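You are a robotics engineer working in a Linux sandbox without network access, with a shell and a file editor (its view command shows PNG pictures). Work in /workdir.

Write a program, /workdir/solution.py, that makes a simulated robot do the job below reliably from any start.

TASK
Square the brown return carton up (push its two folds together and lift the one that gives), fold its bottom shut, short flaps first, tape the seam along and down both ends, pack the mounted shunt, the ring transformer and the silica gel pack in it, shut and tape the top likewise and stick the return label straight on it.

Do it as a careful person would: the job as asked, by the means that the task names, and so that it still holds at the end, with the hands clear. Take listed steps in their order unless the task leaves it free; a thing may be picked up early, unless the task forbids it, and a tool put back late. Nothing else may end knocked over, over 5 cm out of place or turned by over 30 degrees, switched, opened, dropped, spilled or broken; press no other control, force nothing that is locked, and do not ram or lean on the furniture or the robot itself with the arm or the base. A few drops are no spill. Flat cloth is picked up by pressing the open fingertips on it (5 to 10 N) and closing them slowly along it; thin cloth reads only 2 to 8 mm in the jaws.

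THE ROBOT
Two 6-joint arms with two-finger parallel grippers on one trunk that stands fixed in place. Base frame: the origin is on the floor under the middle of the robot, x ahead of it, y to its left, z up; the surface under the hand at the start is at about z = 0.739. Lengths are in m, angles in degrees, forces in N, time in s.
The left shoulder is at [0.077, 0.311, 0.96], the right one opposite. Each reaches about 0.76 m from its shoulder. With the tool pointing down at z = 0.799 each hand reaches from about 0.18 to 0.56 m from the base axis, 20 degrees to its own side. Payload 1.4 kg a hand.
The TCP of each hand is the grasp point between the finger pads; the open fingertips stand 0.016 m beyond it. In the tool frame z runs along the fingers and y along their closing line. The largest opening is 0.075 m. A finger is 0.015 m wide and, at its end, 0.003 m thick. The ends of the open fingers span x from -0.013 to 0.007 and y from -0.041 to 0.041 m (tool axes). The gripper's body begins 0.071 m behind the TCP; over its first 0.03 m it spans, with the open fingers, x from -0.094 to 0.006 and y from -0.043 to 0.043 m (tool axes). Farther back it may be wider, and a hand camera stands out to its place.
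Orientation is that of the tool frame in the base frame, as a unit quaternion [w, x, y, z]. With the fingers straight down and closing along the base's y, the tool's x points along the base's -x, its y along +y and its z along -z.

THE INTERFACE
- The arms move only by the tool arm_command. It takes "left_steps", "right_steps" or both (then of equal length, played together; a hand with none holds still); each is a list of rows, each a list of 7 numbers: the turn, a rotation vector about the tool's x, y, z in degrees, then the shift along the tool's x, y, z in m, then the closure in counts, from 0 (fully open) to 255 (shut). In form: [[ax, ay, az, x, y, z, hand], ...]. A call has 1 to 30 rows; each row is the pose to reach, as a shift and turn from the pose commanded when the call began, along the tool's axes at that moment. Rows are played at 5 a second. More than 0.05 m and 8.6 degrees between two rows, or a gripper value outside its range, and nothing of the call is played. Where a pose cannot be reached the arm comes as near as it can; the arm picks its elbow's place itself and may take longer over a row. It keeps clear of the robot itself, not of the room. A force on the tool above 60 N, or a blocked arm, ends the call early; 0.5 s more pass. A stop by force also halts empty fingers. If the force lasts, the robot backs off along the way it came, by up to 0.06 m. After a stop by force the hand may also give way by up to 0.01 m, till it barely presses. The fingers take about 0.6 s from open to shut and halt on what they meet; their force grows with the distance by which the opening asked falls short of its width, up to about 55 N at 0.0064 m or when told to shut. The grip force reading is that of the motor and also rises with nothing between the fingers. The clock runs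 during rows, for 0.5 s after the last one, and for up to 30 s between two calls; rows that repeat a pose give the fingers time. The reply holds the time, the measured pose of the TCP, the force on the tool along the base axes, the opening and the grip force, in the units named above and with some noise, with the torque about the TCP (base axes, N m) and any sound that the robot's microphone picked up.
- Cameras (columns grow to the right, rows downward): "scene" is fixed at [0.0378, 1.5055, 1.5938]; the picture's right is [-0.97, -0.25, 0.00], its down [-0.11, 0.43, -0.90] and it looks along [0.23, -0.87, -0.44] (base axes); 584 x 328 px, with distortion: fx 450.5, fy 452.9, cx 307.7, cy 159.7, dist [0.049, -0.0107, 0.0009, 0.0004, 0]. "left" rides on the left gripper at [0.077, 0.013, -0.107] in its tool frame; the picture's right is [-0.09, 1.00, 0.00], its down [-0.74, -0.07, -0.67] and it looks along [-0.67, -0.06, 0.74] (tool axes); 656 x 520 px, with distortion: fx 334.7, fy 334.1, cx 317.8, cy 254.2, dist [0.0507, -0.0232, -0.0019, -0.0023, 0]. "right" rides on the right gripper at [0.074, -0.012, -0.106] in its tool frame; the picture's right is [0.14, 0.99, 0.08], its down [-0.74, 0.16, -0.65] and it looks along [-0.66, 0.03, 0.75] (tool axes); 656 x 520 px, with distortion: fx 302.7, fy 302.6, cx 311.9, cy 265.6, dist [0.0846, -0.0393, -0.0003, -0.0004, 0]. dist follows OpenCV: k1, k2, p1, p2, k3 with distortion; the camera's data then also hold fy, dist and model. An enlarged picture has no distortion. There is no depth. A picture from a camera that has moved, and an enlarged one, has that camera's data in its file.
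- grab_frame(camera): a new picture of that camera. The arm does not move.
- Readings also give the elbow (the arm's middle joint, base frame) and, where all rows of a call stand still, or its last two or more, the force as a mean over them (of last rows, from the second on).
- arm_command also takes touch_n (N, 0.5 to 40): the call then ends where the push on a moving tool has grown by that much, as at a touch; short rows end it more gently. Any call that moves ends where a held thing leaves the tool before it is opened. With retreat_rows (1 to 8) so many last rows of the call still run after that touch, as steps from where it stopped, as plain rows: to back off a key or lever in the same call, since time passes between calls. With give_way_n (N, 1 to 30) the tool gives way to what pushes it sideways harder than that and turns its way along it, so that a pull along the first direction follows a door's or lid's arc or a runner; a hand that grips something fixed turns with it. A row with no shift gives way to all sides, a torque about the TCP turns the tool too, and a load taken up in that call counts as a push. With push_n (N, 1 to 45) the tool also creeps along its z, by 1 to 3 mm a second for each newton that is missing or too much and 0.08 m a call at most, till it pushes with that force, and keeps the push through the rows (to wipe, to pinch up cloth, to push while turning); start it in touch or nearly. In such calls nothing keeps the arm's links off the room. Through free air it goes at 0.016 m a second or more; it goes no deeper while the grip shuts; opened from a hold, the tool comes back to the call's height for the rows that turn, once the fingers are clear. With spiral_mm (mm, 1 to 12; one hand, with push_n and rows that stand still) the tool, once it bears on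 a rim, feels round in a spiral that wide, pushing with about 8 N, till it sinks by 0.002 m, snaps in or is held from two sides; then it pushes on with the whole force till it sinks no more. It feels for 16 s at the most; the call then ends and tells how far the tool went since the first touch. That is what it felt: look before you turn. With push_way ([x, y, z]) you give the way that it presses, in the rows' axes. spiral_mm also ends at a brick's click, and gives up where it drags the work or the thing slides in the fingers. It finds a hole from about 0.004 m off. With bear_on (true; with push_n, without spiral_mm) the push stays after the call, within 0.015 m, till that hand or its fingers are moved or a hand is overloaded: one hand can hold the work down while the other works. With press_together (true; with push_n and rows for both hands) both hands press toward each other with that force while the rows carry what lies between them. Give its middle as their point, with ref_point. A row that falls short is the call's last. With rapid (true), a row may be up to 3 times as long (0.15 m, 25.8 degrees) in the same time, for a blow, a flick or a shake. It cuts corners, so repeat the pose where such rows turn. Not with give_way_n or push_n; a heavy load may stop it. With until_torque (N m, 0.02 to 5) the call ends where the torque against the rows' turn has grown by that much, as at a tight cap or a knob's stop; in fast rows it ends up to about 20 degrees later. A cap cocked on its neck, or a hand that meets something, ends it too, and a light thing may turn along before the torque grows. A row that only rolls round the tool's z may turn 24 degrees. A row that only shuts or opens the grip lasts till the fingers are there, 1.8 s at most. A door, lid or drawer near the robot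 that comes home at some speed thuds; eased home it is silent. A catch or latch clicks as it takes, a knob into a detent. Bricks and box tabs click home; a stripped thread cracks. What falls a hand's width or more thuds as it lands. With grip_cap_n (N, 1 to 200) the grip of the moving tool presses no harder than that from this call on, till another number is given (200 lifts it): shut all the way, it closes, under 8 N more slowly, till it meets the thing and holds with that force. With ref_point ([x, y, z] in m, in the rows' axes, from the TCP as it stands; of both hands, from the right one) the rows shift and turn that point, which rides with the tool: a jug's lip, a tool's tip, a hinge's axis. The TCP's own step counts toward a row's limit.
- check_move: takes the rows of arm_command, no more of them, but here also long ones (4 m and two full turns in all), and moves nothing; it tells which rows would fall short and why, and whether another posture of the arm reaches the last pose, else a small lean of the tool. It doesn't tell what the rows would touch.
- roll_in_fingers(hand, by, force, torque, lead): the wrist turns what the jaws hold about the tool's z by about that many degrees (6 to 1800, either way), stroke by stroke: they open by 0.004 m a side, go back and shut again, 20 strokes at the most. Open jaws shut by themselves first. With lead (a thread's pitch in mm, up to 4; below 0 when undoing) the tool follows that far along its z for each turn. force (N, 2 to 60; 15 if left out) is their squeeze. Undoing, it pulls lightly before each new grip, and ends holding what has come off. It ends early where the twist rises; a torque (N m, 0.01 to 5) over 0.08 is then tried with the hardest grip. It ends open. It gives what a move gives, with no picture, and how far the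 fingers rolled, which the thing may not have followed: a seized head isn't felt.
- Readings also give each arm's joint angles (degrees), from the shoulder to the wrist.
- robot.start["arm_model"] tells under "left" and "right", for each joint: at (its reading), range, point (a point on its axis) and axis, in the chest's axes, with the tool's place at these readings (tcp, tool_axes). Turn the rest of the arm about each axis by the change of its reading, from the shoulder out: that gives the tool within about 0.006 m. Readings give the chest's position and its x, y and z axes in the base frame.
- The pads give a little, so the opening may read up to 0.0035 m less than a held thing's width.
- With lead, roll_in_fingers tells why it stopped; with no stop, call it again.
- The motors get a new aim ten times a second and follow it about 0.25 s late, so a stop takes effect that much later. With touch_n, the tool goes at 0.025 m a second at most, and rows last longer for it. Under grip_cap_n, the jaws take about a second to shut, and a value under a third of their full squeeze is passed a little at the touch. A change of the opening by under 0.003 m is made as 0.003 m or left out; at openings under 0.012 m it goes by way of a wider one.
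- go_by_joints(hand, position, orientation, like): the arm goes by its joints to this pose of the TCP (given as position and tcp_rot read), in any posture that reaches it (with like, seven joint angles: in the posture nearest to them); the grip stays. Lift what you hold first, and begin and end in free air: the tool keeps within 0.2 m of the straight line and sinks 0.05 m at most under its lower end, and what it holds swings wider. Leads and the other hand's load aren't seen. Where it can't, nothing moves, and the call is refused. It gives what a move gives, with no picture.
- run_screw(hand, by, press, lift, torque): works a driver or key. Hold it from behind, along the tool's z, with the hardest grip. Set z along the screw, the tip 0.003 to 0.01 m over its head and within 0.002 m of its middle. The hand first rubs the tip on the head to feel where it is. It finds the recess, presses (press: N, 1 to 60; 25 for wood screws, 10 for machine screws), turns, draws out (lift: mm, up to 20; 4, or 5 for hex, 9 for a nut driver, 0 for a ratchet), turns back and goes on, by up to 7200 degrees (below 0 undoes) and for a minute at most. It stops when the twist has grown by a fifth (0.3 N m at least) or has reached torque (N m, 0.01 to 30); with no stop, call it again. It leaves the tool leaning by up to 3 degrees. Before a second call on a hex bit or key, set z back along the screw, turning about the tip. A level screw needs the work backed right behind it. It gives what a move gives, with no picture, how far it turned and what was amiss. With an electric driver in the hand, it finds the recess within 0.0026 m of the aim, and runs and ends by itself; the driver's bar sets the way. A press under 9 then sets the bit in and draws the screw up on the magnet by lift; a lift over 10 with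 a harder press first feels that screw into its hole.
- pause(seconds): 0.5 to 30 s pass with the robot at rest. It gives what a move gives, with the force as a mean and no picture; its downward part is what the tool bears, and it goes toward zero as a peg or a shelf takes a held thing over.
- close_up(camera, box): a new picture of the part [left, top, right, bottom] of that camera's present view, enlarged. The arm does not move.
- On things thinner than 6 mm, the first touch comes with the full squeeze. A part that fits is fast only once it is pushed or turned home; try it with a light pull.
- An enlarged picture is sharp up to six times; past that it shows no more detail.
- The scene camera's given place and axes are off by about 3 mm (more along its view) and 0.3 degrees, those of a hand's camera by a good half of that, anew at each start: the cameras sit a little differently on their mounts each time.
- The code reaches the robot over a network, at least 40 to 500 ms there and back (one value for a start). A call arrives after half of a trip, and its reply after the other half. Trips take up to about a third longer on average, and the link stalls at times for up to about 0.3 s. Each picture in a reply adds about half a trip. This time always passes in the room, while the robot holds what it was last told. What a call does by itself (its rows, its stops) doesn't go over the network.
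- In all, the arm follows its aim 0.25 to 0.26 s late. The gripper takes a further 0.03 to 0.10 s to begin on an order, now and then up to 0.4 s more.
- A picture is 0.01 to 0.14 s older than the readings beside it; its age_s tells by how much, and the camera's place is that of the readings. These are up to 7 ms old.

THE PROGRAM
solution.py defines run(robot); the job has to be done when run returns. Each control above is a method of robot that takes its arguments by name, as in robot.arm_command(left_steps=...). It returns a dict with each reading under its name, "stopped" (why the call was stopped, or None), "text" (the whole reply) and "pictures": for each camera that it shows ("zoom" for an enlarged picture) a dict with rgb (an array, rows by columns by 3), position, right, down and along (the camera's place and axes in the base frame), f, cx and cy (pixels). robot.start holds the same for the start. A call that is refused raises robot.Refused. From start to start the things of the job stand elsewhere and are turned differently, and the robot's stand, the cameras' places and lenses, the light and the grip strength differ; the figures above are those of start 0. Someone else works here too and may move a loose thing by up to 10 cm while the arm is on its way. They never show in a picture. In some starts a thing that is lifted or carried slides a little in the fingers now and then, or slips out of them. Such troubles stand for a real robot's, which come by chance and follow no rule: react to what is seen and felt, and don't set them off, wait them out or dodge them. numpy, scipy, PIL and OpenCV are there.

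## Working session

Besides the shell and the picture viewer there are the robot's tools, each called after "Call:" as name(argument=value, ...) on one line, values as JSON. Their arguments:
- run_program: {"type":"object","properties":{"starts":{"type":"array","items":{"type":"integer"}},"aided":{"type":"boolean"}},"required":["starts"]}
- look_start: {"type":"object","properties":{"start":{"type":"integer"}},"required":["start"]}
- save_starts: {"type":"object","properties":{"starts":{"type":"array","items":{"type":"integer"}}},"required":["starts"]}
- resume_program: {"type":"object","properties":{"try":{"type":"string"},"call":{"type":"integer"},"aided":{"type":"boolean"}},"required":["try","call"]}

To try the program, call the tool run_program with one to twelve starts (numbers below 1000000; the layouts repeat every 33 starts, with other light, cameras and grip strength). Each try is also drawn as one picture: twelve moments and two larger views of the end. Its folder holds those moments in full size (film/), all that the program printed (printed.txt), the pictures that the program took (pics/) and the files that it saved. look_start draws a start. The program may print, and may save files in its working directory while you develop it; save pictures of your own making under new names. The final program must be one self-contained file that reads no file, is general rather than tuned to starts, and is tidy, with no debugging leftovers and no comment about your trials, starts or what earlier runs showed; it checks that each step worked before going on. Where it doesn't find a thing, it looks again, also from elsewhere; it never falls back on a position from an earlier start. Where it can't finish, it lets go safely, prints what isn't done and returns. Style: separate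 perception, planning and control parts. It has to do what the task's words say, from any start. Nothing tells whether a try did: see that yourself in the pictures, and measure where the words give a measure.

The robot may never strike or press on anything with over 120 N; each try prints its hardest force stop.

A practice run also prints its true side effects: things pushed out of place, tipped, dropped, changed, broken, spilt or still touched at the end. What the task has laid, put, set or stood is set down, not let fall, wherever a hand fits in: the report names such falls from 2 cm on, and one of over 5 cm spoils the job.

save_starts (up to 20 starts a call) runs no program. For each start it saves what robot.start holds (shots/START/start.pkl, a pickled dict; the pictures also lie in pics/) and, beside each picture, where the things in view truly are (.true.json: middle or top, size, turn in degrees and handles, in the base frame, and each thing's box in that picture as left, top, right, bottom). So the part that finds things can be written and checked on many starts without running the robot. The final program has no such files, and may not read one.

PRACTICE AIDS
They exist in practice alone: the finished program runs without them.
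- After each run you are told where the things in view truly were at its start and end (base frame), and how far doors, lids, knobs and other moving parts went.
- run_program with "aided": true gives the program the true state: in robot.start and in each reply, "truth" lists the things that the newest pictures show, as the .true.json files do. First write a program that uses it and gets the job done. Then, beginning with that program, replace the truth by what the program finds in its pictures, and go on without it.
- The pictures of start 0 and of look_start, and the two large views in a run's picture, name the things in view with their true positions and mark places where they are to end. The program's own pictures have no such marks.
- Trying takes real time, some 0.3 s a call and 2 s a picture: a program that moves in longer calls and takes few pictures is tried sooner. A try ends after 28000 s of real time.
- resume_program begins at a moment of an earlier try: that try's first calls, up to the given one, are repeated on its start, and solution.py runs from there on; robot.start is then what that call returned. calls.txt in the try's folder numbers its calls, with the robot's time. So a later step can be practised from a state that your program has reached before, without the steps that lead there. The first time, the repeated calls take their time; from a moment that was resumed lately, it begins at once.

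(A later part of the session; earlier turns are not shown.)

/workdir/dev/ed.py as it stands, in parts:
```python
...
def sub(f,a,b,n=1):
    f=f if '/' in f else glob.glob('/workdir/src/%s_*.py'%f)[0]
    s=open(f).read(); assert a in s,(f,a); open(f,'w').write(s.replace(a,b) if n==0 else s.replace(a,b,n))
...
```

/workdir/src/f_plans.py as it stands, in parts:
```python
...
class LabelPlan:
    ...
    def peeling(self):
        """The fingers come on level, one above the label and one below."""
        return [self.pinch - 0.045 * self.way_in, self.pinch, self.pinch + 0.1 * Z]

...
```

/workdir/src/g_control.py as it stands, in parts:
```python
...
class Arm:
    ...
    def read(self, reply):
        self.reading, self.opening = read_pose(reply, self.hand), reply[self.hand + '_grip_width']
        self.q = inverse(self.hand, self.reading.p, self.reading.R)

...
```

```bash
cd /workdir && diff -r bak/src078 src; cat dev/tlab2.py; cat dev/ed.py
```

```text
diff -r bak/src078/f_plans.py src/f_plans.py
426c426
< FAR_TILT, TAPE_DOWN = 48, 0.048
---
> FAR_TILT, TAPE_DOWN = 48, 0.046
535a536,537
>     PARTING = ((85, .012, .018, 0), (95, .045, .012, .035), (105, .045, 0, .035), (105, .045, 0, FULL_OPENING),
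>                (95, .045, .05, FULL_OPENING))
540c542
<             range(0, 51, 10), (-15, 0, 15), (35, 45, 55), range(-50, 51, 10), (0, 180), (1, -1), (90, -90))
---
>             range(0, 61, 10), range(-30, 31, 15), (35, 45, 55), range(-60, 61, 10), (0, 180), (1, -1), (90, -90))
542,544c544,548
<         self.pinch, self.way_in = label.pose * self.tool(first, 0, 0.014 * sind(first), skew), label.pose.R[:, 1]
<         peel = Options(arm, Pose.row(self.peeling()), cell.room(LABEL), label.boxes(),
<                        np.abs(first - 20) / 60 + np.abs(self.slant) / 100 + np.abs(skew) / 40, self.OPENING, keep=len(first))
---
>         self.pinch = label.pose * self.tool(first, 0.011 * sind(first) ** 2, np.minimum(0.014 * sind(first), 0.01), skew)
>         self.way_in = np.outer(0.045 - 0.022 * sind(first), label.pose.R[:, 1])
>         cost = np.abs(first - 20) / 60 + np.abs(self.slant) / 100 + np.abs(skew) / 40
>         cost += 1.5 * np.sum([first > 50, np.abs(skew) > 15, np.abs(self.slant) > 50], 0)
>         peel = Options(arm, Pose.row(self.peeling()), cell.room(LABEL), label.boxes(), cost, self.OPENING, keep=len(first))
550c554
<         for name in ('dip', 'slant', 'spin', 'place', 'pinch'):
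---
>         for name in ('dip', 'slant', 'spin', 'place', 'pinch', 'way_in'):
570,571d573
< 
<     PARTING = ((85, .012, .018, 0), (95, .045, .012, .035), (105, .045, 0, .035), (105, .045, 0, FULL_OPENING), (95, .045, .05, FULL_OPENING))
diff -r bak/src078/j_carton.py src/j_carton.py
362a363,364
>     if cell.carton.upper_flaps().min() > 75 and is_taped(cell):
>         return
diff -r bak/src078/k_job.py src/k_job.py
63a64
>     cell.rest(OTHER[hand])
exec(open('/workdir/dev/d.py').read())
O=Options; made=[]
class Options(O):
    def __init__(s,*a,**k): O.__init__(s,*a,**k); made.append(s)
for d in sys.argv[1:]:
    cell=undump(d+'/12.ckpt')[0]; made.clear(); cell.bot['right'].carry(); t0=time.time()
    try: p=LabelPlan(cell,cell.things[LABEL]); r='dip %d slant %d el %.0f'%(p.dip,p.slant,np.degrees(np.arcsin(-p.pinch.R[2,2])))
    except Failure as e: r='FAIL'
    peel,lay=made[-2:]; s=peel.scores+lay.scores; k=s.argmax()
    m=[o.margins[list(o.index).index(k)].round() if np.isfinite(s[k]) else o.margins[0].round() for o in (peel,lay)]
    if np.isfinite(s).sum()<int(os.environ.get('N',60)): print(d[-9:],cell.things[LABEL].pose.p[:2],np.isfinite(peel.scores).sum(),np.isfinite(lay.scores).sum(),np.isfinite(s).sum(),r,*m,'%.0fs'%(time.time()-t0))
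import glob
def sub(f,a,b,n=1):
    f=f if '/' in f else glob.glob('/workdir/src/%s_*.py'%f)[0]
    s=open(f).read(); assert a in s,(f,a); open(f,'w').write(s.replace(a,b) if n==0 else s.replace(a,b,n))
def redef(f,name,new):
    "replace a def/class (top level or method) by name"
    import re
    f=glob.glob('/workdir/src/%s_*.py'%f)[0]; L=open(f).read().split('\n')
    i=[k for k,l in enumerate(L) if re.match(r'\s*(def|class) %s\b'%name,l)]; assert len(i)==1,(name,i); i=i[0]
    ind=len(L[i])-len(L[i].lstrip()); j=i+1
    while j<len(L) and (not L[j].strip() or len(L[j])-len(L[j].lstrip())>ind): j+=1
    if new.strip():
        while not L[j-1].strip(): j-=1
    open(f,'w').write('\n'.join(L[:i]+(new.strip('\n').split('\n') if new.strip() else [])+L[j:]))
```

```bash
cd /workdir && python3 - <<'E'
exec(open('dev/ed.py').read())
sub('f',"self.pinch - 0.045 * self.way_in","self.pinch - self.way_in")
E
cp -r src bak/src078b; N=100000 python3 dev/tlab2.py runs/078_start186 runs/078_start176 runs/078_start173; cat src/e_planning.py src/g_control.py
```

```text
_start186 [ 0.368 -0.496] 60 1750 21 dip 35 slant -50 el 45 [ 7. 20. 25.] [15. 53. 15.] 4s
_start176 [ 0.421 -0.418] 2484 1750 183 dip 35 slant 10 el 49 [ 6. 56. 36.] [16. 44. 24.] 4s
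_start173 [ 0.538 -0.306] 936 1680 135 dip 55 slant -40 el 29 [19. 25. 25.] [16. 41. 29.] 5s
# ======================================================================== planning: clearance and ways

ROBOT_BODY = (Boxes.between([-.1, -.5, .825], [.163, .5, .895]) + Boxes.between([-.2, -.07, 0], [.03, .07, 1.8])
              + Boxes.between([.02, .25, .89], [.11, .35, .98]) + Boxes.between([.02, -.35, .89], [.11, -.25, .98]))


class Space:
    """What one arm, with what it holds, has to keep clear of."""

    def __init__(self, model, tool_balls, obstacles, other_balls):
        self.model, self.tool_balls = model, tool_balls
        self.obstacles, self.other_balls = obstacles + ROBOT_BODY, other_balls

    def clearance(self, q):
        centres, radii = arm_balls(self.model, np.atleast_2d(q), self.tool_balls)
        gap = (self.obstacles.distance(centres) - radii).min(1)
        if self.other_balls is not None:
            others, other_radii = self.other_balls
            square = (centres ** 2).sum(2)[..., None] + (others ** 2).sum(1) - 2 * centres @ others.T
            gap = np.minimum(gap, (np.sqrt(np.maximum(square, 0)) - radii[:, None] - other_radii).min((1, 2)) - 0.01)
        return gap

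    def find_way(self, start, goal, margin):
        """Joint angles along a free way: straight if that is free, else by two growing trees."""
        ends = np.array([start, goal])
        end_gaps = np.minimum(self.clearance(ends) - 0.003, margin)

        def free(a, b):
            q = np.linspace(a, b, int(np.abs(b - a).max() / 2.5) + 2)
            from_ends = np.abs(q[:, None] - ends).max(2)
            return np.all(self.clearance(q) >= np.minimum((end_gaps + 0.0012 * np.maximum(from_ends - 2, 0)).min(1), margin))

        if free(start, goal):
            return [start, goal]
        rng = np.random.default_rng(0)
        low = np.maximum(ends.min(0) - [30, 50, 50, 50, 40, 40], JOINT_LOW + [3, 3, 15, 3, 12, 3])
        high = np.minimum(ends.max(0) + [30, 20, 30, 50, 40, 40], JOINT_HIGH - [3, 3, 12, 3, 12, 3])
        trees = [[[start]], [[goal]]]
        for k in range(700):
            grown, other = trees[k % 2], trees[1 - k % 2]
            target = rng.uniform(low, high)
            branch = min(grown, key=lambda b: norm(b[-1] - target))
            node = branch[-1] + (target - branch[-1]) * min(1, rng.uniform(10, 60) / norm(target - branch[-1]))
            if not free(branch[-1], node):
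                continue
            grown.append(branch + [node])
            meeting = min(other, key=lambda b: norm(b[-1] - node))
            if free(node, meeting[-1]):
                way = grown[-1] + meeting[::-1]
                return shorten(way if k % 2 == 0 else way[::-1], free, rng)
        if margin > 0.01:
            return self.find_way(start, goal, margin - 0.008)
        raise Failure('no free way for the %s arm' % self.model.hand)


def shorten(way, free, rng):
    for _ in range(30):
        if len(way) < 3:
            break
        i, j = sorted(rng.choice(len(way) - 1, 2, replace=False))
        a, b = (way[k] + rng.choice([rng.uniform(), end]) * (way[k + 1] - way[k]) for k, end in ((i, 0), (j, 1)))
        if free(a, b):
            way = way[:i + 1] + [a, b] + way[j + 1:]
            way = [q for k, q in enumerate(way) if k == 0 or norm(q - way[k - 1]) > 1e-6]
    return way


def varied_postures(postures, start, count, spares):
    """Some of these postures that differ most, in a handy order, and a few more to spare."""
    chosen, tour = [np.argmin(norm(postures - start))], [start]
    while len(chosen) < count + spares:
        chosen.append(np.argmax(norm((postures[:, None] - postures[chosen]) * [2, 1.5, 1.5, 1, 1, .6]).min(1)))
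    first = chosen[:count]
    while first:
        tour.append(postures[first.pop(np.argmin(norm(postures[first] - tour[-1])))])
    return tour[1:] + list(postures[chosen[count:]])


class Step:
    """A tool pose to reach, with the closure and the force that the tool is to exert there (None: as before)."""

    def __init__(self, pose, grip=None, force=None):
        self.pose, self.grip, self.force = pose, grip, force


def ball_gaps(a, b):
    """Least distance between two sets of balls, for any leading indices."""
    square = (a[0] ** 2).sum(-1)[..., None] + (b[0] ** 2).sum(-1)[..., None, :] - 2 * a[0] @ np.swapaxes(b[0], -1, -2)
    return (np.sqrt(np.maximum(square, 0)) - a[1][:, None] - b[1]).min((-1, -2))


def merit(value, enough):
    """Up to 1 for a margin that is large enough, and far below 0 for one that is used up."""
    return np.minimum(value / enough, 1) + 3 * np.minimum(value / enough - 0.2, 0)


class Options:
    """The best of many ways (n x m poses) that one hand could take.

    The whole arm keeps clear of `room`. All of it but the last `bare` metres of the fingers keeps clear of `work`,
    which is given once or for each of the m stages. `forces` are those that the tool is to exert at the stages.
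    `index`, `score` and `ways` list the best ones; `scores` rates all, with minus infinity for those that won't do."""

    def __init__(self, arm, ways, room, work=Boxes(), cost=0.0, opening=0.0, forces=np.zeros(3), bare=0.035, keep=50, least=0):
        q = arm.model.joints(ways)
        asked = q + arm.twist(q, np.asarray(forces), arm.point) + arm.twist(q, arm.weight * Z, arm.middle)
        jump = np.abs(np.diff(q, axis=1, prepend=q[:, :1])).max(2)
        margin = np.min([joint_margin(q), joint_margin(asked), 75 - jump], (0, 2))
        score = merit(margin, 15) - cost
        best = np.argsort(-score)[:max(1, min(15 * keep, (margin > 0).sum()))]
        tool = np.vstack([gripper_balls(opening), arm.load_balls])
        centres, radii = arm_balls(arm.model, q[best], tool)
        counted = np.ones(len(radii), bool)
        counted[:len(tool)] = tool[:, 2] < TIP[2] - bare
        counted[len(tool) - len(arm.load_balls):len(tool)] = bare == 0
        stages = [work] * q.shape[1] if isinstance(work, Boxes) else work
        work_gap = np.min([(w.distance(centres[:, k, counted]) - radii[counted]).min(1) for k, w in enumerate(stages)], 0)
        room_gap = ((room + ROBOT_BODY).distance(centres) - radii).min((1, 2))
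        score = score[best] + 2 * merit(room_gap, 0.025) + 2 * merit(work_gap, 0.012)
        self.scores = np.full(len(q), -np.inf)
        self.scores[best] = np.where((margin[best] > least) & (np.minimum(room_gap, work_gap) > -0.002), score, -np.inf)
        kept = np.argsort(-score)[:keep]
        self.index, self.score, self.ways = best[kept], score[kept], ways[best[kept]]
        self.margins = np.column_stack([margin[self.index], 1e3 * room_gap[kept], 1e3 * work_gap[kept]])
        self.true = centres[kept], radii
        self.told = arm_balls(arm.model.as_read(), asked[self.index], gripper_balls(opening))

    def beside(self, other, enough):
        """The best pair of ways for both hands: its score and its rank among the options of each hand."""
        gaps = np.array([np.minimum(ball_gaps((self.true[0][k], self.true[1]), other.true),
                                    ball_gaps((self.told[0][k], self.told[1]), other.told) - 0.01).min(1)
                         for k in range(len(self.index))])
        score = self.score[:, None] + other.score + 2 * merit(gaps, enough)
        i, j = np.unravel_index(score.argmax(), score.shape)
        return score[i, j], i, j



# ======================================================================== control: soft arms in true coordinates

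JOINT_BIAS = np.array([0, .1, .14, 0, 0, 0])
SHUT = 255


def friction_band(q):
    """Degrees by which each joint trails its command; friction grows with the weight that a joint bears."""
    reach = 0.26 * (sind(q[1]) + cosd(q[1] + q[2] - 104)) + 0.1 * sind(q[1] + q[2] + q[3])
    return np.array([.34, .55 + 1.4 * abs(reach), .74, .5 + .7 * abs(sind(q[1] + q[2] + q[3])), .68, .6])


def closure(opening):
    return int(np.clip(round(255 * (1 - opening / FULL_OPENING)), 0, 255))


class Arm:
    """One arm's state: its readings, the pose it was told, and the true pose and force that this aims at."""

    def __init__(self, hand, model, reply):
        self.hand, self.model = hand, model
        self.read(reply)
        self.told, self.aim, self.grip = read_pose(reply, hand), self.q, closure(self.opening)
        self.force, self.spring = np.zeros(3), np.zeros(6)
        self.bearing, self.adrift, self.idle, self.squeeze = False, True, True, 200
        self.carry()

    def carry(self, balls=np.zeros((0, 4)), weight=0.0, middle=np.zeros(3), point=np.zeros(3)):
        """Note what the hand holds: its shape, weight and middle, and the point that it works with (tool frame)."""
        self.load_balls, self.weight, self.middle, self.point = balls, weight, middle, point

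    def halt(self, told):
        """A stop of either arm takes the tension out of both."""
        self.told, self.aim, self.force, self.spring, self.adrift = told, self.q, np.zeros(3), np.zeros(6), True

    def read(self, reply):
        self.reading, self.opening = read_pose(reply, self.hand), reply[self.hand + '_grip_width']
        self.q = inverse(self.hand, self.reading.p, self.reading.R)

    @property
    def pose(self):
        return self.model.tool(self.q)

    @property
    def goal(self):
        return self.model.tool(self.aim)

    def told_joints(self):
        return inverse(self.hand, self.told.p, self.told.R)

    def tool_balls(self):
        return np.vstack([gripper_balls(self.opening), self.load_balls])

    def balls(self):
        centres, radii = arm_balls(self.model, self.q[None], self.tool_balls())
        return centres[0], radii

    def keep_out(self):
        """Balls round the arm where it is, and where it has been told to be: the robot keeps the other arm off these."""
        (centres, radii), (told, told_radii) = self.balls(), arm_balls(self.model.as_read(), self.told_joints(), np.zeros((0, 4)))
        return np.vstack([centres, told]), np.concatenate([radii, told_radii])

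    def twist(self, q, force, point):
        """How far the joints' springs are wound up by a force at a point of the tool."""
        p, R, points, axes = self.model.chain(q)
        torque = (np.cross((p + R @ point)[..., None, :] - points, force[..., None, :]) * axes).sum(-1)
        return np.degrees(torque / JOINT_STIFFNESS)

    def sample(self, steps, counts):
        """Joint angles, closures and forces of the rows that lead through these steps."""
        poses, grips, forces, pose, grip, force = [], [], [], self.goal, self.grip, self.force
        for step, count in zip(steps, counts):
            grip = grip if step.grip is None else step.grip
            new_force = force if step.force is None else np.asarray(step.force, float)
            for share in np.arange(1, count + 1) / count:
                poses.append(pose.towards(step.pose, share))
                grips.append(grip)
                forces.append(force + share * (new_force - force))
            pose, force = step.pose, new_force
        q = self.model.joints(poses)
        if np.any((q < JOINT_LOW - 3) | (q > JOINT_HIGH + 3)):
            raise Failure('a pose is out of the %s arm\'s reach' % self.hand)
        return q, grips, np.array(forces)

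    def lead(self, q, forces):
        """Joint angles to ask for, so that the arm gets to q against its friction and exerts these forces."""
        springs = self.twist(q, forces, self.point) + self.twist(q, self.weight * Z, self.middle)
        at = self.aim if self.bearing else self.q
        slack = np.clip(self.told_joints() - self.spring - at + JOINT_BIAS, -friction_band(at), friction_band(at))
        asked = []
        for target in q:
            moves = np.abs(target - at) > 0.12
            slack = np.where(moves, friction_band(target) * np.sign(target - at), 0.75 * slack)
            at = np.where(moves, target, at)
            asked.append(at + slack - JOINT_BIAS)
        return np.clip(asked + springs, JOINT_LOW + 1, JOINT_HIGH - 1), springs


class Control:
    """Moves the arms and takes pictures."""

    def __init__(self, robot):
        self.robot, self.calibration = robot, Calibration(robot.start)
        self.arms = {h: Arm(h, self.calibration.arms[h], robot.start) for h in HANDS}
        self.hues, self.sounds = {}, ''

    def __getitem__(self, hand):
        return self.arms[hand]

    def _take(self, reply):
        for arm in self.arms.values():
            arm.read(reply)
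        self.sounds += str(reply.get('heard', ''))
        return reply

    def _rows(self, asked, grips):
        """Tool poses for these joint angles, with more rows put in where a step would be too long."""
        rows, last = {h: [] for h in asked}, {h: self[h].told for h in asked}
        poses = {h: [Pose(p, R) for p, R in zip(*forward(h, q)[:2])] for h, q in asked.items()}
        for k in range(len(next(iter(asked.values())))):
            parts = 1 + int(max(max(norm(poses[h][k].p - last[h].p) / 0.048, last[h].angle_to(poses[h][k]) / 8.3)
                                for h in asked))
            for h in asked:
                rows[h] += [(last[h].towards(poses[h][k], (j + 1) / parts), grips[h][k], k) for j in range(parts)]
                last[h] = poses[h][k]
        return rows

    def _play(self, plans, hold=1):
        """Play rows of (joint angles, closures, forces) for one or both hands."""
        asked, springs, grips = {}, {}, {}
        for h, (q, grip, force) in plans.items():
            asked[h], springs[h] = self[h].lead(q, force)
            grips[h] = grip
        rows = {h: r + r[-1:] * hold for h, r in self._rows(asked, grips).items()}
        for first in range(0, len(next(iter(rows.values()))), 30):
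            part = {h: r[first:first + 30] for h, r in rows.items()}
            steps = {h + '_steps': [[*map(float, turn_vector(self[h].told.R.T @ pose.R)),
                                     *map(float, self[h].told.local(pose.p)), int(grip)] for pose, grip, _ in r]
                     for h, r in part.items()}
            before = {h: arm.reading for h, arm in self.arms.items()}
            reply = self._take(self.robot.arm_command(**steps))
            short = re.search(r'(\w+) hand out of reach\D*(\d+)', reply['text'])
            for h, r in part.items():
                arm, last = self[h], r[int(short.group(2)) - 1 if short else -1]
                arm.told, arm.grip, k = self._stop_place(arm, r, reply) if reply['stopped'] else last
                arm.aim, arm.force, arm.spring = plans[h][0][k], plans[h][2][k], springs[h][k]
            if reply['stopped']:
                for h, arm in self.arms.items():
                    arm.halt(arm.told if h in part else before[h])
                raise Failure('a move was stopped: ' + reply['stopped'])
            if short:
                self[short.group(1)].adrift = True
                raise Failure('the %s arm fell short' % short.group(1))

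    @staticmethod
    def _stop_place(arm, rows, reply):
        """After a stop the robot keeps the point of the rows' line that is nearest to where the tool is."""
        found = re.search(r'row (\d+)', reply['stopped'])
        played = rows[:int(found.group(1))] if found else rows
        if 'the measured one' in reply['stopped']:
            return (read_pose(reply, arm.hand), *played[-1][1:])
        at, options = read_pose(reply, arm.hand).p, []
        for before, (pose, grip, k) in zip([arm.told] + [row[0] for row in played], played):
            line = pose.p - before.p
            share = np.clip((at - before.p) @ line / (line @ line + 1e-12), 0, 1)
            options.append((before.towards(pose, share), grip, k))
        return min(options[::-1], key=lambda option: norm(option[0].p - at))

    def move(self, ways, pace=0.015, hold=1):
        """Move in straight lines, `pace` metres a row. `ways` gives each hand equally many poses or steps."""
        ways = {h: [s if isinstance(s, Step) else Step(s) for s in way] for h, way in ways.items()}
        counts = []
        for h, way in ways.items():
            poses = [self[h].goal] + [s.pose for s in way]
            forces = list(itertools.accumulate([s.force for s in way], lambda a, b: a if b is None else b,
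                                               initial=self[h].force))
            counts.append([max(norm(b.p - a.p) / pace, a.angle_to(b) / min(6, 300 * pace), norm(np.subtract(g, f)) / 2, 1)
                           for a, b, f, g in zip(poses, poses[1:], forces, forces[1:])])
        counts = np.ceil(np.max(counts, 0) - 1e-6).astype(int)
        self._play({h: self[h].sample(way, counts) for h, way in ways.items()}, hold)

    def go(self, hand, *way, **options):
        self.move({hand: way}, **options)

    def settle(self, hand, pose=None, within=0.0015, tries=3):
        """Go to a pose in free air and correct what is left."""
        pose = pose or self[hand].goal
        for _ in range(tries):
            if norm(self[hand].pose.p - pose.p) < within and norm(self[hand].goal.p - pose.p) < within:
                break
            self.go(hand, pose, pace=0.006)

    def weigh(self, hand):
        """Correct the weight of what a hand has lifted by how far the arm sags."""
        arm = self[hand]
        per_newton = arm.model.tool(arm.q + arm.twist(arm.q, Z, arm.middle)).p[2] - arm.pose.p[2]
        sag = arm.goal.p[2] - arm.pose.p[2]
        if sag > 0.005:
            arm.weight += min(sag / per_newton, 8)
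            self.go(hand, arm.goal)

    def follow(self, hand, way):
        """Go along a way given by joint angles."""
        rows = []
        for a, b in zip(way, way[1:]):
            line = forward(hand, np.linspace(a, b, 9))
            length = norm(np.diff(line[0], axis=0)).sum()
            count = int(max(length / 0.036, norm(b - a) / 7.5)) + 1
            rows += list(np.linspace(a, b, count + 1)[1:])
        before = rows[-2] if len(rows) > 1 else way[0]
        rows[-1:] = [before + share * (rows[-1] - before) for share in (0.55, 0.87, 1)]
        arm = self[hand]
        arm.bearing = False
        self.anchor(hand)
        self._play({hand: (np.array(rows), [arm.grip] * len(rows), np.tile(arm.force, (len(rows), 1)))})
        arm.adrift |= norm(arm.pose.p - arm.goal.p) > 0.015
        self.anchor(hand)

    def anchor(self, hand):
        """Make the commanded pose exactly known again, in free air. Where the robot refuses, it is left for later."""
        arm = self[hand]
        if arm.adrift:
            x, y, z, w = (float(c) for c in Rotation.from_matrix(arm.told.R).as_quat())
            with contextlib.suppress(self.robot.Refused):
                self._take(self.robot.go_by_joints(hand=hand, position=[float(c) for c in arm.told.p], orientation=[w, x, y, z]))
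                arm.adrift = False

    def grip(self, hand, value, squeeze=200):
        """Set the closure, and the most newtons that the fingers may press with. Gives their opening."""
        arm = self[hand]
        if (value, squeeze) != (arm.grip, arm.squeeze):
            options = {} if squeeze == arm.squeeze else {'grip_cap_n': squeeze}
            arm.grip, arm.squeeze = value, squeeze
            reply = self._take(self.robot.arm_command(**{hand + '_steps': [[0.0] * 6 + [int(value)]] * 3}, **options))
            if 'out of reach' in reply['text']:
                arm.halt(read_pose(reply, hand))
        return arm.opening

    def pause(self, seconds=0.5):
        self._take(self.robot.pause(seconds=seconds))

    def look(self, hand):
        """A new picture from a hand's camera, with the robot's own parts marked as hidden."""
        arm, picture = self[hand], self.robot.grab_frame(camera=hand)['pictures'][hand]
        tool = camera_pose(picture) * arm.model.mount.inverse()
        joints = inverse(hand, tool.p, tool.R)
        view = View(hand, picture, self.calibration.camera(hand, joints), joints)
        for hull in gripper_hulls(arm.opening):
            view.hide(arm.model.tool(joints)(hull))
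        view.hide_balls(*self[OTHER[hand]].balls())
        view.balance(*self.hues.get(hand, ()))
        return view
```

```bash
cd /workdir && cat src/h_workcell.py src/i_handling.py
```

```text
# ======================================================================== control: getting about and looking round

UNSEEN = (Boxes.between([.2, -1, 0], [1.2, 1, .8]) + Boxes.between([.68, -1, 0], [1.2, 1, 1.03])
          + Boxes.between([.15, -1, 0], [1.2, -.5, 2]))
REST = np.array([-17.0, -3, 95, 84, 90, -17])


class Workcell:
    """The robot, with what it knows of the things around it."""

    def __init__(self, robot):
        self.bot, self.things, self.carton, self.packed = Control(robot), {}, None, {}
        self.table, self.fixed, self.doubts = 0.74, UNSEEN, []
        self.desk = self.half_width = self.spot = self.lying_spot = None
        self.rng = np.random.default_rng(1)

    def lay_out(self, desk, half_width, leaflet):
        """Note the table, what stands beside and on it, and the spots where the carton is worked on."""
        self.desk, self.half_width = desk, half_width
        sides = Boxes.between([-.2, -2, -1], [1, -half_width - .01, 2]) + Boxes.between([.3, half_width, -1], [1, 2, 2])
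        self.fixed = sides.at(desk) + LEAFLET.at(leaflet)
        edge = desk.p @ desk.R[:, 0] / desk.R[0, 0]
        self.spot, self.lying_spot = (np.array([x + max(0, edge - 0.33), 0, self.table]) for x in (0.43, 0.47))

    def table_box(self):
        return Boxes.between([-1, -2, 0], [2, 2, self.table])

    def off_table(self):
        return (Boxes.between([-1, -2, -1], [0, 2, 1]) + Boxes.between([-1, self.half_width, -1], [1, 2, 1])).at(self.desk)

    def contents(self):
        return sum(self.packed.values(), Boxes()).at(self.carton.pose)

    def room(self, *ignore):
        parts = {name: thing.boxes() for name, thing in self.things.items() if thing.grip is None}
        parts.update(table=self.table_box(), carton=self.carton.panels if self.carton else Boxes())
        return sum((boxes for name, boxes in parts.items() if name not in ignore), self.fixed)

    def space(self, hand, alone=False):
        arm = self.bot[hand]
        return Space(arm.model, arm.tool_balls(), self.room(), None if alone else self.bot[OTHER[hand]].keep_out())

    def travel(self, hand, pose):
        goal = self.bot[hand].model.joints([pose])[0]
        if joint_margin(goal) < -6:
            raise Failure('a pose is out of the %s arm\'s reach' % hand)
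        self.take_posture(hand, goal)

    def take_posture(self, hand, goal):
        """Go to these joint angles by a free way. The other arm makes room if it is idle."""
        arm, other = self.bot[hand], self.bot[OTHER[hand]]
        arm.idle = False
        line = arm_balls(arm.model, np.linspace(arm.q, goal, 12)[2:], arm.tool_balls())
        if other.idle and ball_gaps(line, other.balls()).min() < 0.06:
            self.rest(other.hand)
        self.bot.follow(hand, self.space(hand).find_way(arm.q, goal, 0.04 if arm.weight else 0.025))

    def rest(self, *hands):
        for hand in hands:
            if norm(self.bot[hand].aim - REST) > 2:
                self.take_posture(hand, REST)
            self.bot[hand].idle = True

    def outlooks(self, hand, target, distances, lowest, tilts):
        """Joint angles at which this hand's camera has a free view of a point, its lines of sight and their tilts."""
        model, other = self.bot[hand].model, self.bot[OTHER[hand]]
        limits = np.transpose([(0, 360), (lowest, 90), distances, (0, 360), tilts])
        around, up, far, spin, tilt = self.rng.uniform(*limits, (5000, 5)).T
        toward = rot(Z, around) @ rot(Y, -up)
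        lines = far[:, None] * toward[..., 0]
        q = model.joints(Pose(target + lines, toward @ frame(-X, x=Y) @ rot(Z, spin) @ rot(X, -tilt)) * model.mount.inverse())
        good = np.flatnonzero(joint_margin(q) > 6)
        good = good[self.space(hand, alone=other.idle).clearance(q[good]) > 0.04]
        if self.carton and norm((target - self.carton.middle)[:2]) > 0.15:
            good = good[self.carton.panels.distance(target + np.linspace(0.2 * lines[good], lines[good], 12)).min(0) > 0.04]
        if not len(good):
            raise Failure('the %s camera cannot get a view' % hand)
        return q[good], lines[good], tilt[good]

    def watch(self, hand, target, distance, way=Z):
        """A picture of a point, taken as nearly as is handy from this distance and direction."""
        arm = self.bot[hand]
        q, lines, tilt = self.outlooks(hand, target, (0.85 * distance, 1.3 * distance), 25, (14, 25))
        fitness = unit(lines) @ unit(way) - np.abs(norm(lines) - distance) + tilt / 150 - norm(q - arm.q) / 1500
        self.take_posture(hand, q[fitness.argmax()])
        arm.idle = True
        return self.bot.look(hand)

    def find_flat(self):
        """Look for the flat carton, from one side after the other."""
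        near = np.array([0.45, 0.03, self.table])
        for hand, way in itertools.product(HANDS, (Z, Z - 0.5 * X, Z + 0.5 * Y)):
            self.rest(OTHER[hand])
            view = self.watch(hand, near, 0.47, way)
            pose = find_flat_carton(view, self.table, near)
            if pose is not None:
                self.carton = Carton(pose)
                return
            card = view.on_plane(np.argwhere(view.card * view.free > 0.8)[::9, ::-1], self.table)
            card = card[norm(card - near) < 0.35]
            near = np.median(card, 0) if len(card) > 200 else near
        raise Failure('the carton was not found')

    def calibrate(self, count=7):
        """Find the arms' and cameras' errors from pictures of the flat carton in many postures. Gives those pictures."""
        calibration, views = self.bot.calibration, []
        calibration.sightings = []
        for hand in HANDS:
            self.rest(OTHER[hand])
            views.append(self.watch(hand, self.carton.middle, 0.47))
            self.bot.hues[hand] = views[-1].grey, views[-1].tint
            for q in varied_postures(self.outlooks(hand, self.carton.middle, (0.3, 0.4), 35, (12, 18))[0], self.bot[hand].q, count, 4):
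                self.take_posture(hand, q)
                views.append(self.bot.look(hand))
                if calibration.sight(views[-1], self.carton.pose):
                    self.carton = Carton(calibration.solve(self.carton.pose))
                if calibration.count(hand) == count:
                    break
            if calibration.count(hand) < count - 1:
                raise Failure('the pictures of the flat carton disagree')
        self.table = self.carton.pose.p[2] - CARD / 2
        for view in views:
            view.pose = calibration.camera(view.camera, view.joints)
        return views

    def survey(self):
        """Find the carton, the robot's own errors, the table and all loose things."""
        for hand in HANDS:
            self.bot.anchor(hand)
            self.bot.grip(hand, SHUT)
        self.things, self.carton, self.bot.hues, self.fixed = {}, None, {}, UNSEEN
        self.find_flat()
        views = self.calibrate()
        for hand in ('right', 'left'):
            views += [self.watch(hand, self.carton.middle * [0, 1, 1] + [x, y * SIDE[hand], 0], 0.42)
                      for x, y in ((0.58, 0.3), (0.46, 0.45))]
            self.rest(hand)
        desk, half_width = find_table(views, np.array([*self.carton.middle[:2], self.table]))
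        self.lay_out(desk, half_width, find_leaflet(views, desk))
        for name in (GUN, LABEL) + GOODS:
            self.things[name] = self.search(name, views)

    def search(self, name, views=()):
        """Find a thing on its side of the table, with more pictures from elsewhere as long as it doesn't show."""
        hand, views = BUILDS[name].hand, list(views)
        middle, taken = self.desk([0.25, 0.33 * SIDE[hand], 0]), self.room(name, 'table')
        for x, y in ((0, 0), (0.18, -0.2), (0.15, 0.12), (-0.1, 0.12), (-0.1, -0.2), (0.1, -0.1), (0, 0)):
            sighting = find_thing(name, views, self.table, middle, 0.36, taken)
            near = sighting.pose.p if sighting else middle + [x, y * SIDE[hand], 0]
            views.append(self.watch(hand, near, 0.3 if sighting else 0.38))
            sighting = find_thing(name, views[-1:], self.table, near, 0.03 if sighting else 0.25, taken)
            if sighting:
                return Thing(name, sighting.pose, sighting.scale)
        raise Failure('the %s was not found' % name)

    def see(self, thing):
        """Find a thing anew."""
        view = self.watch(thing.hand, thing.pose.p, 0.32)
        sighting = find_thing(thing.name, [view], self.table, thing.pose.p, 0.14, self.room(thing.name, 'table'))
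        thing.pose, thing.lost = (sighting or self.search(thing.name)).pose, False

    def glance(self, thing):
        """Tell from where the hand is whether a thing still lies in its place, and note that more exactly."""
        sighting = confirm_thing(thing, self.bot.look(thing.hand))
        if sighting is None or norm(sighting.pose.p - thing.pose.p) > 0.02 or sighting.pose.angle_to(thing.pose) > 15:
            return False
        thing.pose = sighting.pose
        return True

    def find_inside(self, thing):
        """Tell whether a thing shows on the floor of the open carton, and note where."""
        floor, looks = carton_floor(self), PACKED_SHUNT if thing.name == SHUNT else thing.name
        for x, y in (SLOTS[thing.name], (-0.04, 0), (0.04, 0)):
            view = self.watch(thing.hand, floor([x, y, 0.02]), 0.38, floor.R @ [-x, -y, 0.25])
            sighting = find_thing(looks, [view], floor.p[2], floor.p, 0.1)
            if sighting:
                thing.pose = sighting.pose
                return True
        return False

    def within_walls(self, thing):
        return np.all(np.abs(carton_floor(self).local(thing.pose.p)[:2]) < [LENGTH / 2, WIDTH / 2])

    def note_packed(self, thing):
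        self.packed[thing.name] = self.things.pop(thing.name).boxes().at(self.carton.pose.inverse())

    def carton_view(self, hand):
        target = np.array([*self.carton.middle[:2], self.carton.panels.corners()[..., 2].max() - 0.05])
        return self.watch(hand, target, 0.42, [-0.25, 0.65 * SIDE[hand], 0.72])

    def see_carton(self):
        """Fit the carton's state to new pictures, and give those. It may have slid, or be in one of the states in `doubts`."""
        for k in range(3):
            views, guesses = [self.carton_view(hand) for hand in HANDS], [self.carton] + self.doubts
            may_topple = k > 0 and self.carton.upper_end is not None and not self.packed
            carton, share = locate_carton(views, guesses + self.carton.toppled(self.table) * may_topple)
            if share > 0.45 and norm((carton.middle - self.carton.middle)[:2]) < 0.09:
                self.carton, self.doubts = carton, []
                return views
            self.carton, *self.doubts = [carton] * int(share > 0.45) + [g.moved(g.slide(carton.middle, 0.0)) for g in guesses]
        raise Failure('the carton was not found')

    def expect(self, carton):
        """Look at the carton after work that should have left it in this state."""
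        self.carton, self.doubts = carton, [self.carton] + [doubt for doubt in self.doubts if doubt is not carton]
        return self.see_carton()

    def check_carton(self, hand):
        """Make sure from where a hand is that the carton is still in its place."""
        carton, fit = fit_carton([self.bot.look(hand)], self.carton, 0.008, 2.0, 3.0)
        if fit.count > 30 and (fit.share < 0.3 or norm(carton.middle - self.carton.middle) > 0.018):
            raise Failure('the carton has moved')


# ======================================================================== control: handling loose things


def load(arm, thing):
    """Note that a hand holds a thing."""
    balls, grip = thing.balls(), thing.grip
    middle = grip.local(balls[:, :3].mean(0))
    arm.carry(np.column_stack([grip.local(balls[:, :3]), balls[:, 3]]), thing.build.weight, middle,
              grip.local(ROLLER) if thing.name == GUN else middle)


def holds(cell, thing):
    """Tell by the fingers' opening whether a thing is in the hand. If not, it is taken to lie below."""
    arm = cell.bot[thing.hand]
    if 0.7 * thing.width() < arm.opening < thing.width() + 0.012:
        return True
    if thing.grip is not None:
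        pose = arm.pose * thing.grip.inverse()
        thing.pose = Pose([*pose.p[:2], thing.home.p[2]], rot(Z, heading(pose.R[:, 0])))
    thing.grip, thing.lost = None, True
    arm.carry()
    return False


def check_hold(cell, thing):
    if not holds(cell, thing):
        raise Failure('the %s is not in the hand' % thing.name)


def pick(cell, thing, grips, k):
    """Take a thing from the table. Tells whether it still lay where it was expected."""
    bot, hand = cell.bot, thing.hand
    bot.grip(hand, closure(grips.opening))
    cell.travel(hand, thing.pose * grips.taken[k] + 0.07 * Z)
    if not cell.glance(thing):
        before = thing.pose
        cell.see(thing)
        if norm(thing.pose.p - before.p) > 0.012 or thing.pose.angle_to(before) > 8:
            return False
        cell.travel(hand, thing.pose * grips.taken[k] + 0.07 * Z)
    pose = thing.pose * grips.taken[k]
    bot.go(hand, pose + 0.04 * Z, pose, pace=0.01)
    bot.settle(hand)
    bot.grip(hand, SHUT, thing.build.squeeze)
    check_hold(cell, thing)
    thing.grip = grips.held[k]
    load(bot[hand], thing)
    bot.go(hand, pose + 0.07 * Z, pace=0.01)
    check_hold(cell, thing)
    if thing.name in GOODS:
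        bot.weigh(hand)
    return True


def set_down(cell, thing, pose, way_out, gap):
    """Lower what a hand holds till it rests, open by a gap and draw back."""
    bot, hand = cell.bot, thing.hand
    check_hold(cell, thing)
    bot.go(hand, pose + 0.003 * Z, pace=0.008)
    bot[hand].carry()
    bot.go(hand, pose)
    bot.grip(hand, closure(bot[hand].opening + gap))
    thing.pose, thing.grip = pose * thing.grip.inverse(), None
    bot.go(hand, *way_out)


def put(cell, thing, place):
    pose = place * thing.grip
    cell.travel(thing.hand, pose + 0.06 * Z)
    set_down(cell, thing, pose, [pose + 0.07 * Z], 0.025)


def pull(cell, thing, hook, force=4.0):
    """Press on a thing and draw it nearer. Tells whether it came along.

    The hand is braced for as much drag as there turns out to be, so that this doesn't tilt it off its pad."""
    bot, hand, before = cell.bot, thing.hand, thing.pose
    way, opening = plan_pull(cell, thing, force, hook)
    bot.grip(hand, closure(opening))
    cell.travel(hand, way[0])
    bot.settle(hand)
    bot.settle(hand, way[1], 0.003)
    thing.lost, drag = True, 0.35 * force * unit(way[2].p - way[1].p)
    bot.go(hand, Step(way[1], force=-force * Z), Step(way[1], force=drag - force * Z), pace=0.008)
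    for _ in range(4):
        bot.go(hand, Step(way[2], force=drag - force * Z), pace=0.008)
        lag = (way[2].p - bot[hand].pose.p) * [1, 1, 0]
        if norm(lag) < 0.007:
            break
        drag = drag + 110 * lag
        drag /= max(1, norm(drag) / force)
    bot.go(hand, Step(way[2] - lag, force=-force * Z), Step(way[2] - lag, force=0 * Z), way[3], pace=0.008)
    thing.pose = before + 0.8 * (way[2].p - lag - way[1].p) * [1, 1, 0]
    cell.see(thing)
    return norm(thing.pose.p - before.p) > 0.025


def make_ready(cell, thing, grips, wanted, zone=Boxes()):
    """Bring a thing to lie outside a zone and so that one of the wanted grips can take it. Gives that grip."""
    checked = hook = False
    for _ in range(8):
        now = grip_scores(cell, thing, grips)
        if np.isfinite((now + wanted).max()) and not in_zone(thing, zone):
            return (now + wanted).argmax()
        if np.isfinite(now.max()):
            k, place = plan_parking(cell, thing, grips, now, wanted, zone)
            if pick(cell, thing, grips, k):
                put(cell, thing, place)
        elif not checked:
            cell.see(thing)
            checked = True
        elif not pull(cell, thing, hook):
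            hook = not hook
    raise Failure('the %s cannot be brought within reach' % thing.name)


def fetch(cell, thing, grips, wanted):
    """Take a thing with one of the wanted grips, and give that."""
    for _ in range(3):
        k = make_ready(cell, thing, grips, wanted)
        if pick(cell, thing, grips, k):
            return k
    raise Failure('the %s does not stay in its place' % thing.name)


def clear_zone(cell, zone):
    """Move the goods and the gun out of a zone."""
    for thing in sorted(cell.things.values(), key=lambda t: norm(t.pose.p - arm_base(t.hand))):
        if thing.name != LABEL and in_zone(thing, zone):
            grips = Grips(thing)
            make_ready(cell, thing, grips, upright_scores(grips), zone)


def let_go(cell):
    """Stop pressing, draw both hands back as far as they can go, and put down what they hold."""
    bot = cell.bot
    bot.pause(1.0)
    held = [thing for thing in cell.things.values() if thing.grip is not None and holds(cell, thing)]
    busy = [arm for arm in bot.arms.values() if not arm.idle]
    for arm in busy:
        arm.bearing, arm.aim = False, np.clip(arm.q, JOINT_LOW + 4, JOINT_HIGH - 4)
    if busy:
        with contextlib.suppress(Failure):
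            bot.move({arm.hand: [Step(arm.goal, force=0 * Z)] for arm in busy})
    for arm in busy:
        if all(thing.hand != arm.hand for thing in held):
            arm.carry()
            bot.grip(arm.hand, min(arm.grip, closure(arm.opening + 0.025)))
        with contextlib.suppress(Failure):
            bot.go(arm.hand, Step(plan_retreat(cell, arm.hand), force=0 * Z))
        arm.idle = True
    for thing in held:
        put(cell, thing, plan_putting(cell, thing))
        bot[thing.hand].idle = True


def look_anew(cell):
    """Find the carton and what has been lost. Goods that turn out to lie in the carton stay there."""
    if cell.things:
        cell.see_carton()
    for thing in [thing for thing in cell.things.values() if thing.lost]:
        packing = thing.name in GOODS and cell.carton.upper_end == TOP
        if not (packing and (cell.find_inside(thing) or cell.within_walls(thing))):
            cell.see(thing)
        if packing and cell.within_walls(thing):
            cell.note_packed(thing)
```

```bash
cd /workdir && p(){ echo "-- $1"; sed -n "$2" src/$1_*.py; }; p a 90,95p; p b '124,140p;186,190p;232,262p'; p c '219,221p'; p d '38,62p;152,162p;180,200p;229,234p;296,326p'; cat /tmp/all_out.txt
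```

```text
-- a
    """A place and three axes, or an array of them."""

    def __init__(self, p=np.zeros(3), R=np.eye(3)):
        shape = np.broadcast_shapes(np.shape(p)[:-1], np.shape(R)[:-2])
        self.p, self.R = np.broadcast_to(p, shape + (3,)).astype(float), np.broadcast_to(R, shape + (3, 3)).astype(float)

-- b
    """Balls (x, y, z, radius) that fill the gripper, in the tool frame."""
    fingers = [(FINGER_BALLS + [0, opening / 2, 0, 0]) * [1, s, 1, 1] for s in (-1, 1)]
    return np.vstack(fingers + [BODY_BALLS])


def arm_balls(model, q, tool_balls):
    """Centres and radii of balls that fill the tool and the arm, for joint angles (..., 6)."""
    p, R, points, axes = model.chain(q)
    shoulder, elbow, wrist, centre = (points[..., k, :] for k in (1, 2, 3, 4))
    up = SIDE[model.hand] * axes[..., 4, :]
    links = [centre + 0.04 * up, centre + 0.072 * up, centre, wrist, (wrist + centre) / 2 + 0.03 * up, elbow, (shoulder + elbow) / 2]
    forearm = unit(FOREARM[0] * (wrist - elbow) + FOREARM[2] * np.cross(axes[..., 2, :], wrist - elbow))
    links += [wrist - length * forearm for length in (0.055, 0.11, 0.16)] + [wrist - 0.2 * forearm - 0.024 * axes[..., 2, :]]
    radii = [.034, .032, .037, .042, .035, .05, .045, .042, .042, .042, .06]
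    centres = np.concatenate([p[..., None, :] + tool_balls[:, :3] @ np.swapaxes(R, -1, -2), np.stack(links, -2)], -2)
    return centres, np.concatenate([tool_balls[:, 3], radii])

    def toppled(self, table):
        """The same fallen on each of four sides."""
        level = min(self.pose.R.T, key=lambda axis: abs(axis[2]))
        return [self.moved(Pose().turned(rot(rot(Z, yaw) @ level, 90), self.middle)).resting(table) for yaw in range(0, 360, 90)]

def ring_of_balls(x, y, z, radius, ball):
    return [[x + radius * cosd(a), y + radius * sind(a), z, ball] for a in range(0, 360, 60)]


class Build:
    """A kind of loose thing: its boxes and balls, its weight, and where, how wide and how hard it is gripped."""

    def __init__(self, hand, boxes, balls=(), weight=0.0, spot=np.zeros(3), width=0.0, squeeze=200, turns=(0,), shifts=(0,)):
        self.hand, self.boxes, self.balls = hand, sum((Boxes.between(*b) for b in boxes), Boxes()), np.reshape(balls, (-1, 4))
        self.weight, self.spot, self.width, self.squeeze = weight, np.array(spot), width, squeeze
        self.turns, self.shifts = turns, shifts


BUILDS = {
    SHUNT: Build('left', [([-.0625, -.018, 0], [.0625, .018, .031])], [[x, 0, .016, .019] for x in np.linspace(-.048, .048, 5)],
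                 2.0, [0, 0, .003], .036, 40),
    RING: Build('left', [([-.028, -.028, 0], [.028, .028, .037]), ([-.019, .024, 0], [.019, .044, .037])],
                ring_of_balls(0, 0, .018, .01, .02) + [[0, .028, .018, .02]], 1.5, [0, 0, .011], .056, 30, (50, 70, 90, 110, 130)),
    SILICA: Build('left', [([-.0425, -.026, 0], [.0425, .026, .028])],
                  [[x, y, .014, .016] for x in (-.028, 0, .028) for y in (-.012, .012)], 0.5, [0, 0, .006], .052, 12,
                  shifts=(0, -.02, .02)),
    GUN: Build('right', [([-.154, -.029, -.022], [-.02, -.006, .022]), ([-.02, -.046, -.029], [.088, .062, .029]),
                         ([.088, -.063, -.029], [.154, -.02, .027])],
               [[x, -.0175, 0, .024] for x in (-.135, -.1, -.065, -.03)] + ring_of_balls(.034, .008, 0, .028, .031)
               + [[.105, -.04, 0, .027], [.135, -.045, 0, .027]], 4.2, [-.05, -.0175, -.0115], .022),
    LABEL: Build('right', [([-.06, -.04, -.075], [.06, .085, 0]), ([-.038, -.057, -.004], [.038, -.04, 0])],
                 [[x, y, -.03, .027] for x in (-.037, 0, .037) for y in (-.025, .02, .062)])}


class Thing:
    """A loose thing as it was last seen or put. `grip` is the tool's pose on it while it is held."""
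-- c
    def solve(self, carton):
        """Fit all errors and the carton's place, and give that. A sighting that disagrees with several others is dropped."""
        spread = np.concatenate([ArmModel.SPREAD, ArmModel.SPREAD, [.1, .1, .02, 20]])
-- d
                 (block((-.028, .028), (-.041, -.019), (0, 0)), 'grey', .3)),
    FLAT: Looks(CARD / 2, .008, 0, (block((-.11, .26), (-.13, .13), (0, .01)), 'card', 1))}
LOOKS[STUCK_LABEL] = Looks(0, 0, 0, *LOOKS[LABEL].parts[1:])
LOOKS[PACKED_SHUNT] = Looks(0, .02, .05, LOOKS[SHUNT].parts[0], (block((-.023, .023), (-.011, .011), (.018, .02)), 'warm', .1),
                            *((points, 'bright', 3) for points, _, _ in LOOKS[SHUNT].parts[1:]))


def closing(image, size):
    return cv2.morphologyEx(image, cv2.MORPH_CLOSE, np.ones((size, size), np.uint8))


def surface_kinds(view, pixels, step):
    """How well each cell of a grid, `step` metres fine, shows each kind of surface."""
    light, red, yellow = np.moveaxis(view.sample(view.colour, pixels) - np.float32([0, *view.grey]), 2, 0)
    stroke, around = (int(size / step + 0.5) * 2 + 1 for size in (0.003, 0.03))
    shade = light - cv2.dilate(cv2.blur(light, (3, 3)), np.ones((around, around), np.uint8))
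    paper, warmth, glow = closing(shade, stroke), red + yellow, light - np.median(light[light > 0])
    white, black, ruby = ramp(paper, -.65, -.35) * ramp(warmth, .3, .2), ramp(shade, -.6, -.95), ramp(red - .8 * yellow, .08, .2)
    return {'light': light, 'dark': ramp(shade, -.45, -.75), 'black': black, 'white': white, 'hole': np.maximum(black, 1 - ruby),
            'print': np.minimum(4 * cv2.blur(white * ramp(paper - shade, .06, .2), (2 * stroke - 1,) * 2), 1),
            'grey': ramp(cv2.blur(shade, (stroke, stroke)), -.08, -.18) * ramp(paper, -.8, -.6), 'red': ruby,
            'brass': 1.3 * ramp(yellow - red, .05, .2), 'card': view.sample(view.card, pixels), 'warm': ramp(warmth, .25, .4),
            'blue': 2.2 * white * ramp(closing(warmth, 2 * stroke + 1) - warmth, .04, .11) * ramp(warmth, -.04, -.12),
            'bright': ramp(glow, .35, .65)}

    looks = LOOKS[name]
    radius = within + looks.radius + 0.03
    chart = Chart(views, np.array([*near[:2], table + looks.level + looks.top]), radius, max(0.001, radius / 190))
    if not chart.eyes:
        return None
    allowed = (norm((chart.points - near)[..., :2]) < within) & (taken.distance(chart.points) > 0.005)
    found = [chart.refine(looks, place, yaw + turn) for place, yaw in chart.guesses(looks, allowed, 3 if within > 0.05 else 1)
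             for turn in (0, 180)]
    return max((s for s in found if s.match > 0.6 and s.visible > 0.4), key=lambda s: s.match, default=None)


    for seen, kinds in zip(chart.seen, chart.kinds):
        seen = cv2.erode(seen, np.ones((7, 7)))
        change = np.dstack(np.gradient(cv2.GaussianBlur(kinds['light'], (0, 0), 1))[::-1])
        slopes, weight = slopes + seen[..., None] * change / (norm(change)[..., None] + 0.05), weight + seen
    slopes, places = (slopes / weight[..., None]).reshape(-1, 2), (chart.points - inside)[..., :2].reshape(-1, 2)

    def edge(outward, least, span):
        """How much the pictures darken outward at each distance."""
        near = (places @ outward > least) & (np.abs(places @ [-outward[1], outward[0]]) < span)
        votes = np.bincount(np.rint(places[near] @ outward / 0.005).astype(int), -slopes[near] @ outward, len(distances))
        return np.convolve(votes[:len(distances)], [1, 2, 1], 'same')

    def edges(yaw):
        x, y = rot(Z, yaw)[:2, :2].T
        front, sides = edge(-x, 0.1, 0.5), np.add.outer(edge(y, 0.3, 0.2), edge(-y, 0.3, 0.2))
        sides[np.abs(np.add.outer(distances, distances) - TABLE_WIDTH) > 0.025] = -np.inf
        return front.max() + sides.max(), yaw, *distances[[front.argmax(), *np.unravel_index(sides.argmax(), sides.shape)]]

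    distances = np.arange(0, 0.9, 0.005)
    _, yaw, front, left, right = max(edges(yaw) for yaw in np.arange(-30, 30.1, 0.75))
    return Pose(inside, rot(Z, yaw)) * Pose([-front, (left - right) / 2, 0]), (left + right) / 2
    sighting = find_thing(FLAT, [view], table, near, 0.35)
    if sighting is None or sighting.visible < 0.7 or sighting.match < 0.8:
        return None
    slots = vectors(np.arange(0.03, 0.05, 0.001)[:, None], np.outer([-1, 1], np.arange(0.065, 0.125, 0.003)).ravel(), 0.009)
    light, found = np.ascontiguousarray(view.colour[..., 0]), []
    for turn in (0.0, 180.0):

def locate_carton(views, guesses):
    """The carton's state and how much of its outline shows. It is as the first guess says, or one of them slid and sheared."""
    carton, fit = fit_carton(views, guesses[0])
    if fit.share < 0.65:
        sheared = [guesses[0].sheared(opening) for opening in (55, 70, 110, 125) if guesses[0].can_shear()]
        guesses = [search_carton(views, guess, 0.12, range(-45, 46, 9)) for guess in guesses + sheared]
        other = max((fit_carton(views, guess) for guess in guesses), key=lambda f: f[1].share)
        if other[1].share > fit.share + 0.05 * (fit.share > 0.45):
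            carton, fit = other
    if carton.upper_end is not None and carton.upper_flaps()[::2].min() < 75:
        guess = search_flaps(views, carton)
        if guess is not carton:
            carton, fit = fit_carton(views, guess, 0.005)
    shut = np.repeat(carton.flaps.reshape(2, 4)[:, ::2].min(1) > 75, 4)
    return Carton(carton.pose, carton.opening, np.select([shut, np.abs(carton.flaps) < 7], [90, 0], carton.flaps)), fit.share


def taped_share(views, carton, points, across):
    """The share of these points on the carton that look unlike the bare card on both sides, or None if too few are in view."""
    taped, seen = np.zeros(len(points), bool), np.zeros(len(points), bool)
    for view in views:
        lanes = points[:, None] + np.outer([0.01, -0.048, 0.048], across)
        length, _, _, face = carton.panels.cast(view.pose.p, lanes[:, 0] - view.pose.p)
        clear = view.sees(lanes).all(1) & (length > 0.97) & ((face * unit(view.pose.p - points)).sum(1) > 0.25)
        colour = view.sample(view.colour, view.project(lanes))
        taped, seen = taped | clear & (norm(colour[:, 0] - colour[:, 1:].mean(1)) > 0.07), seen | clear
    return taped.sum() / seen.sum() if seen.mean() > 0.6 else None
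```

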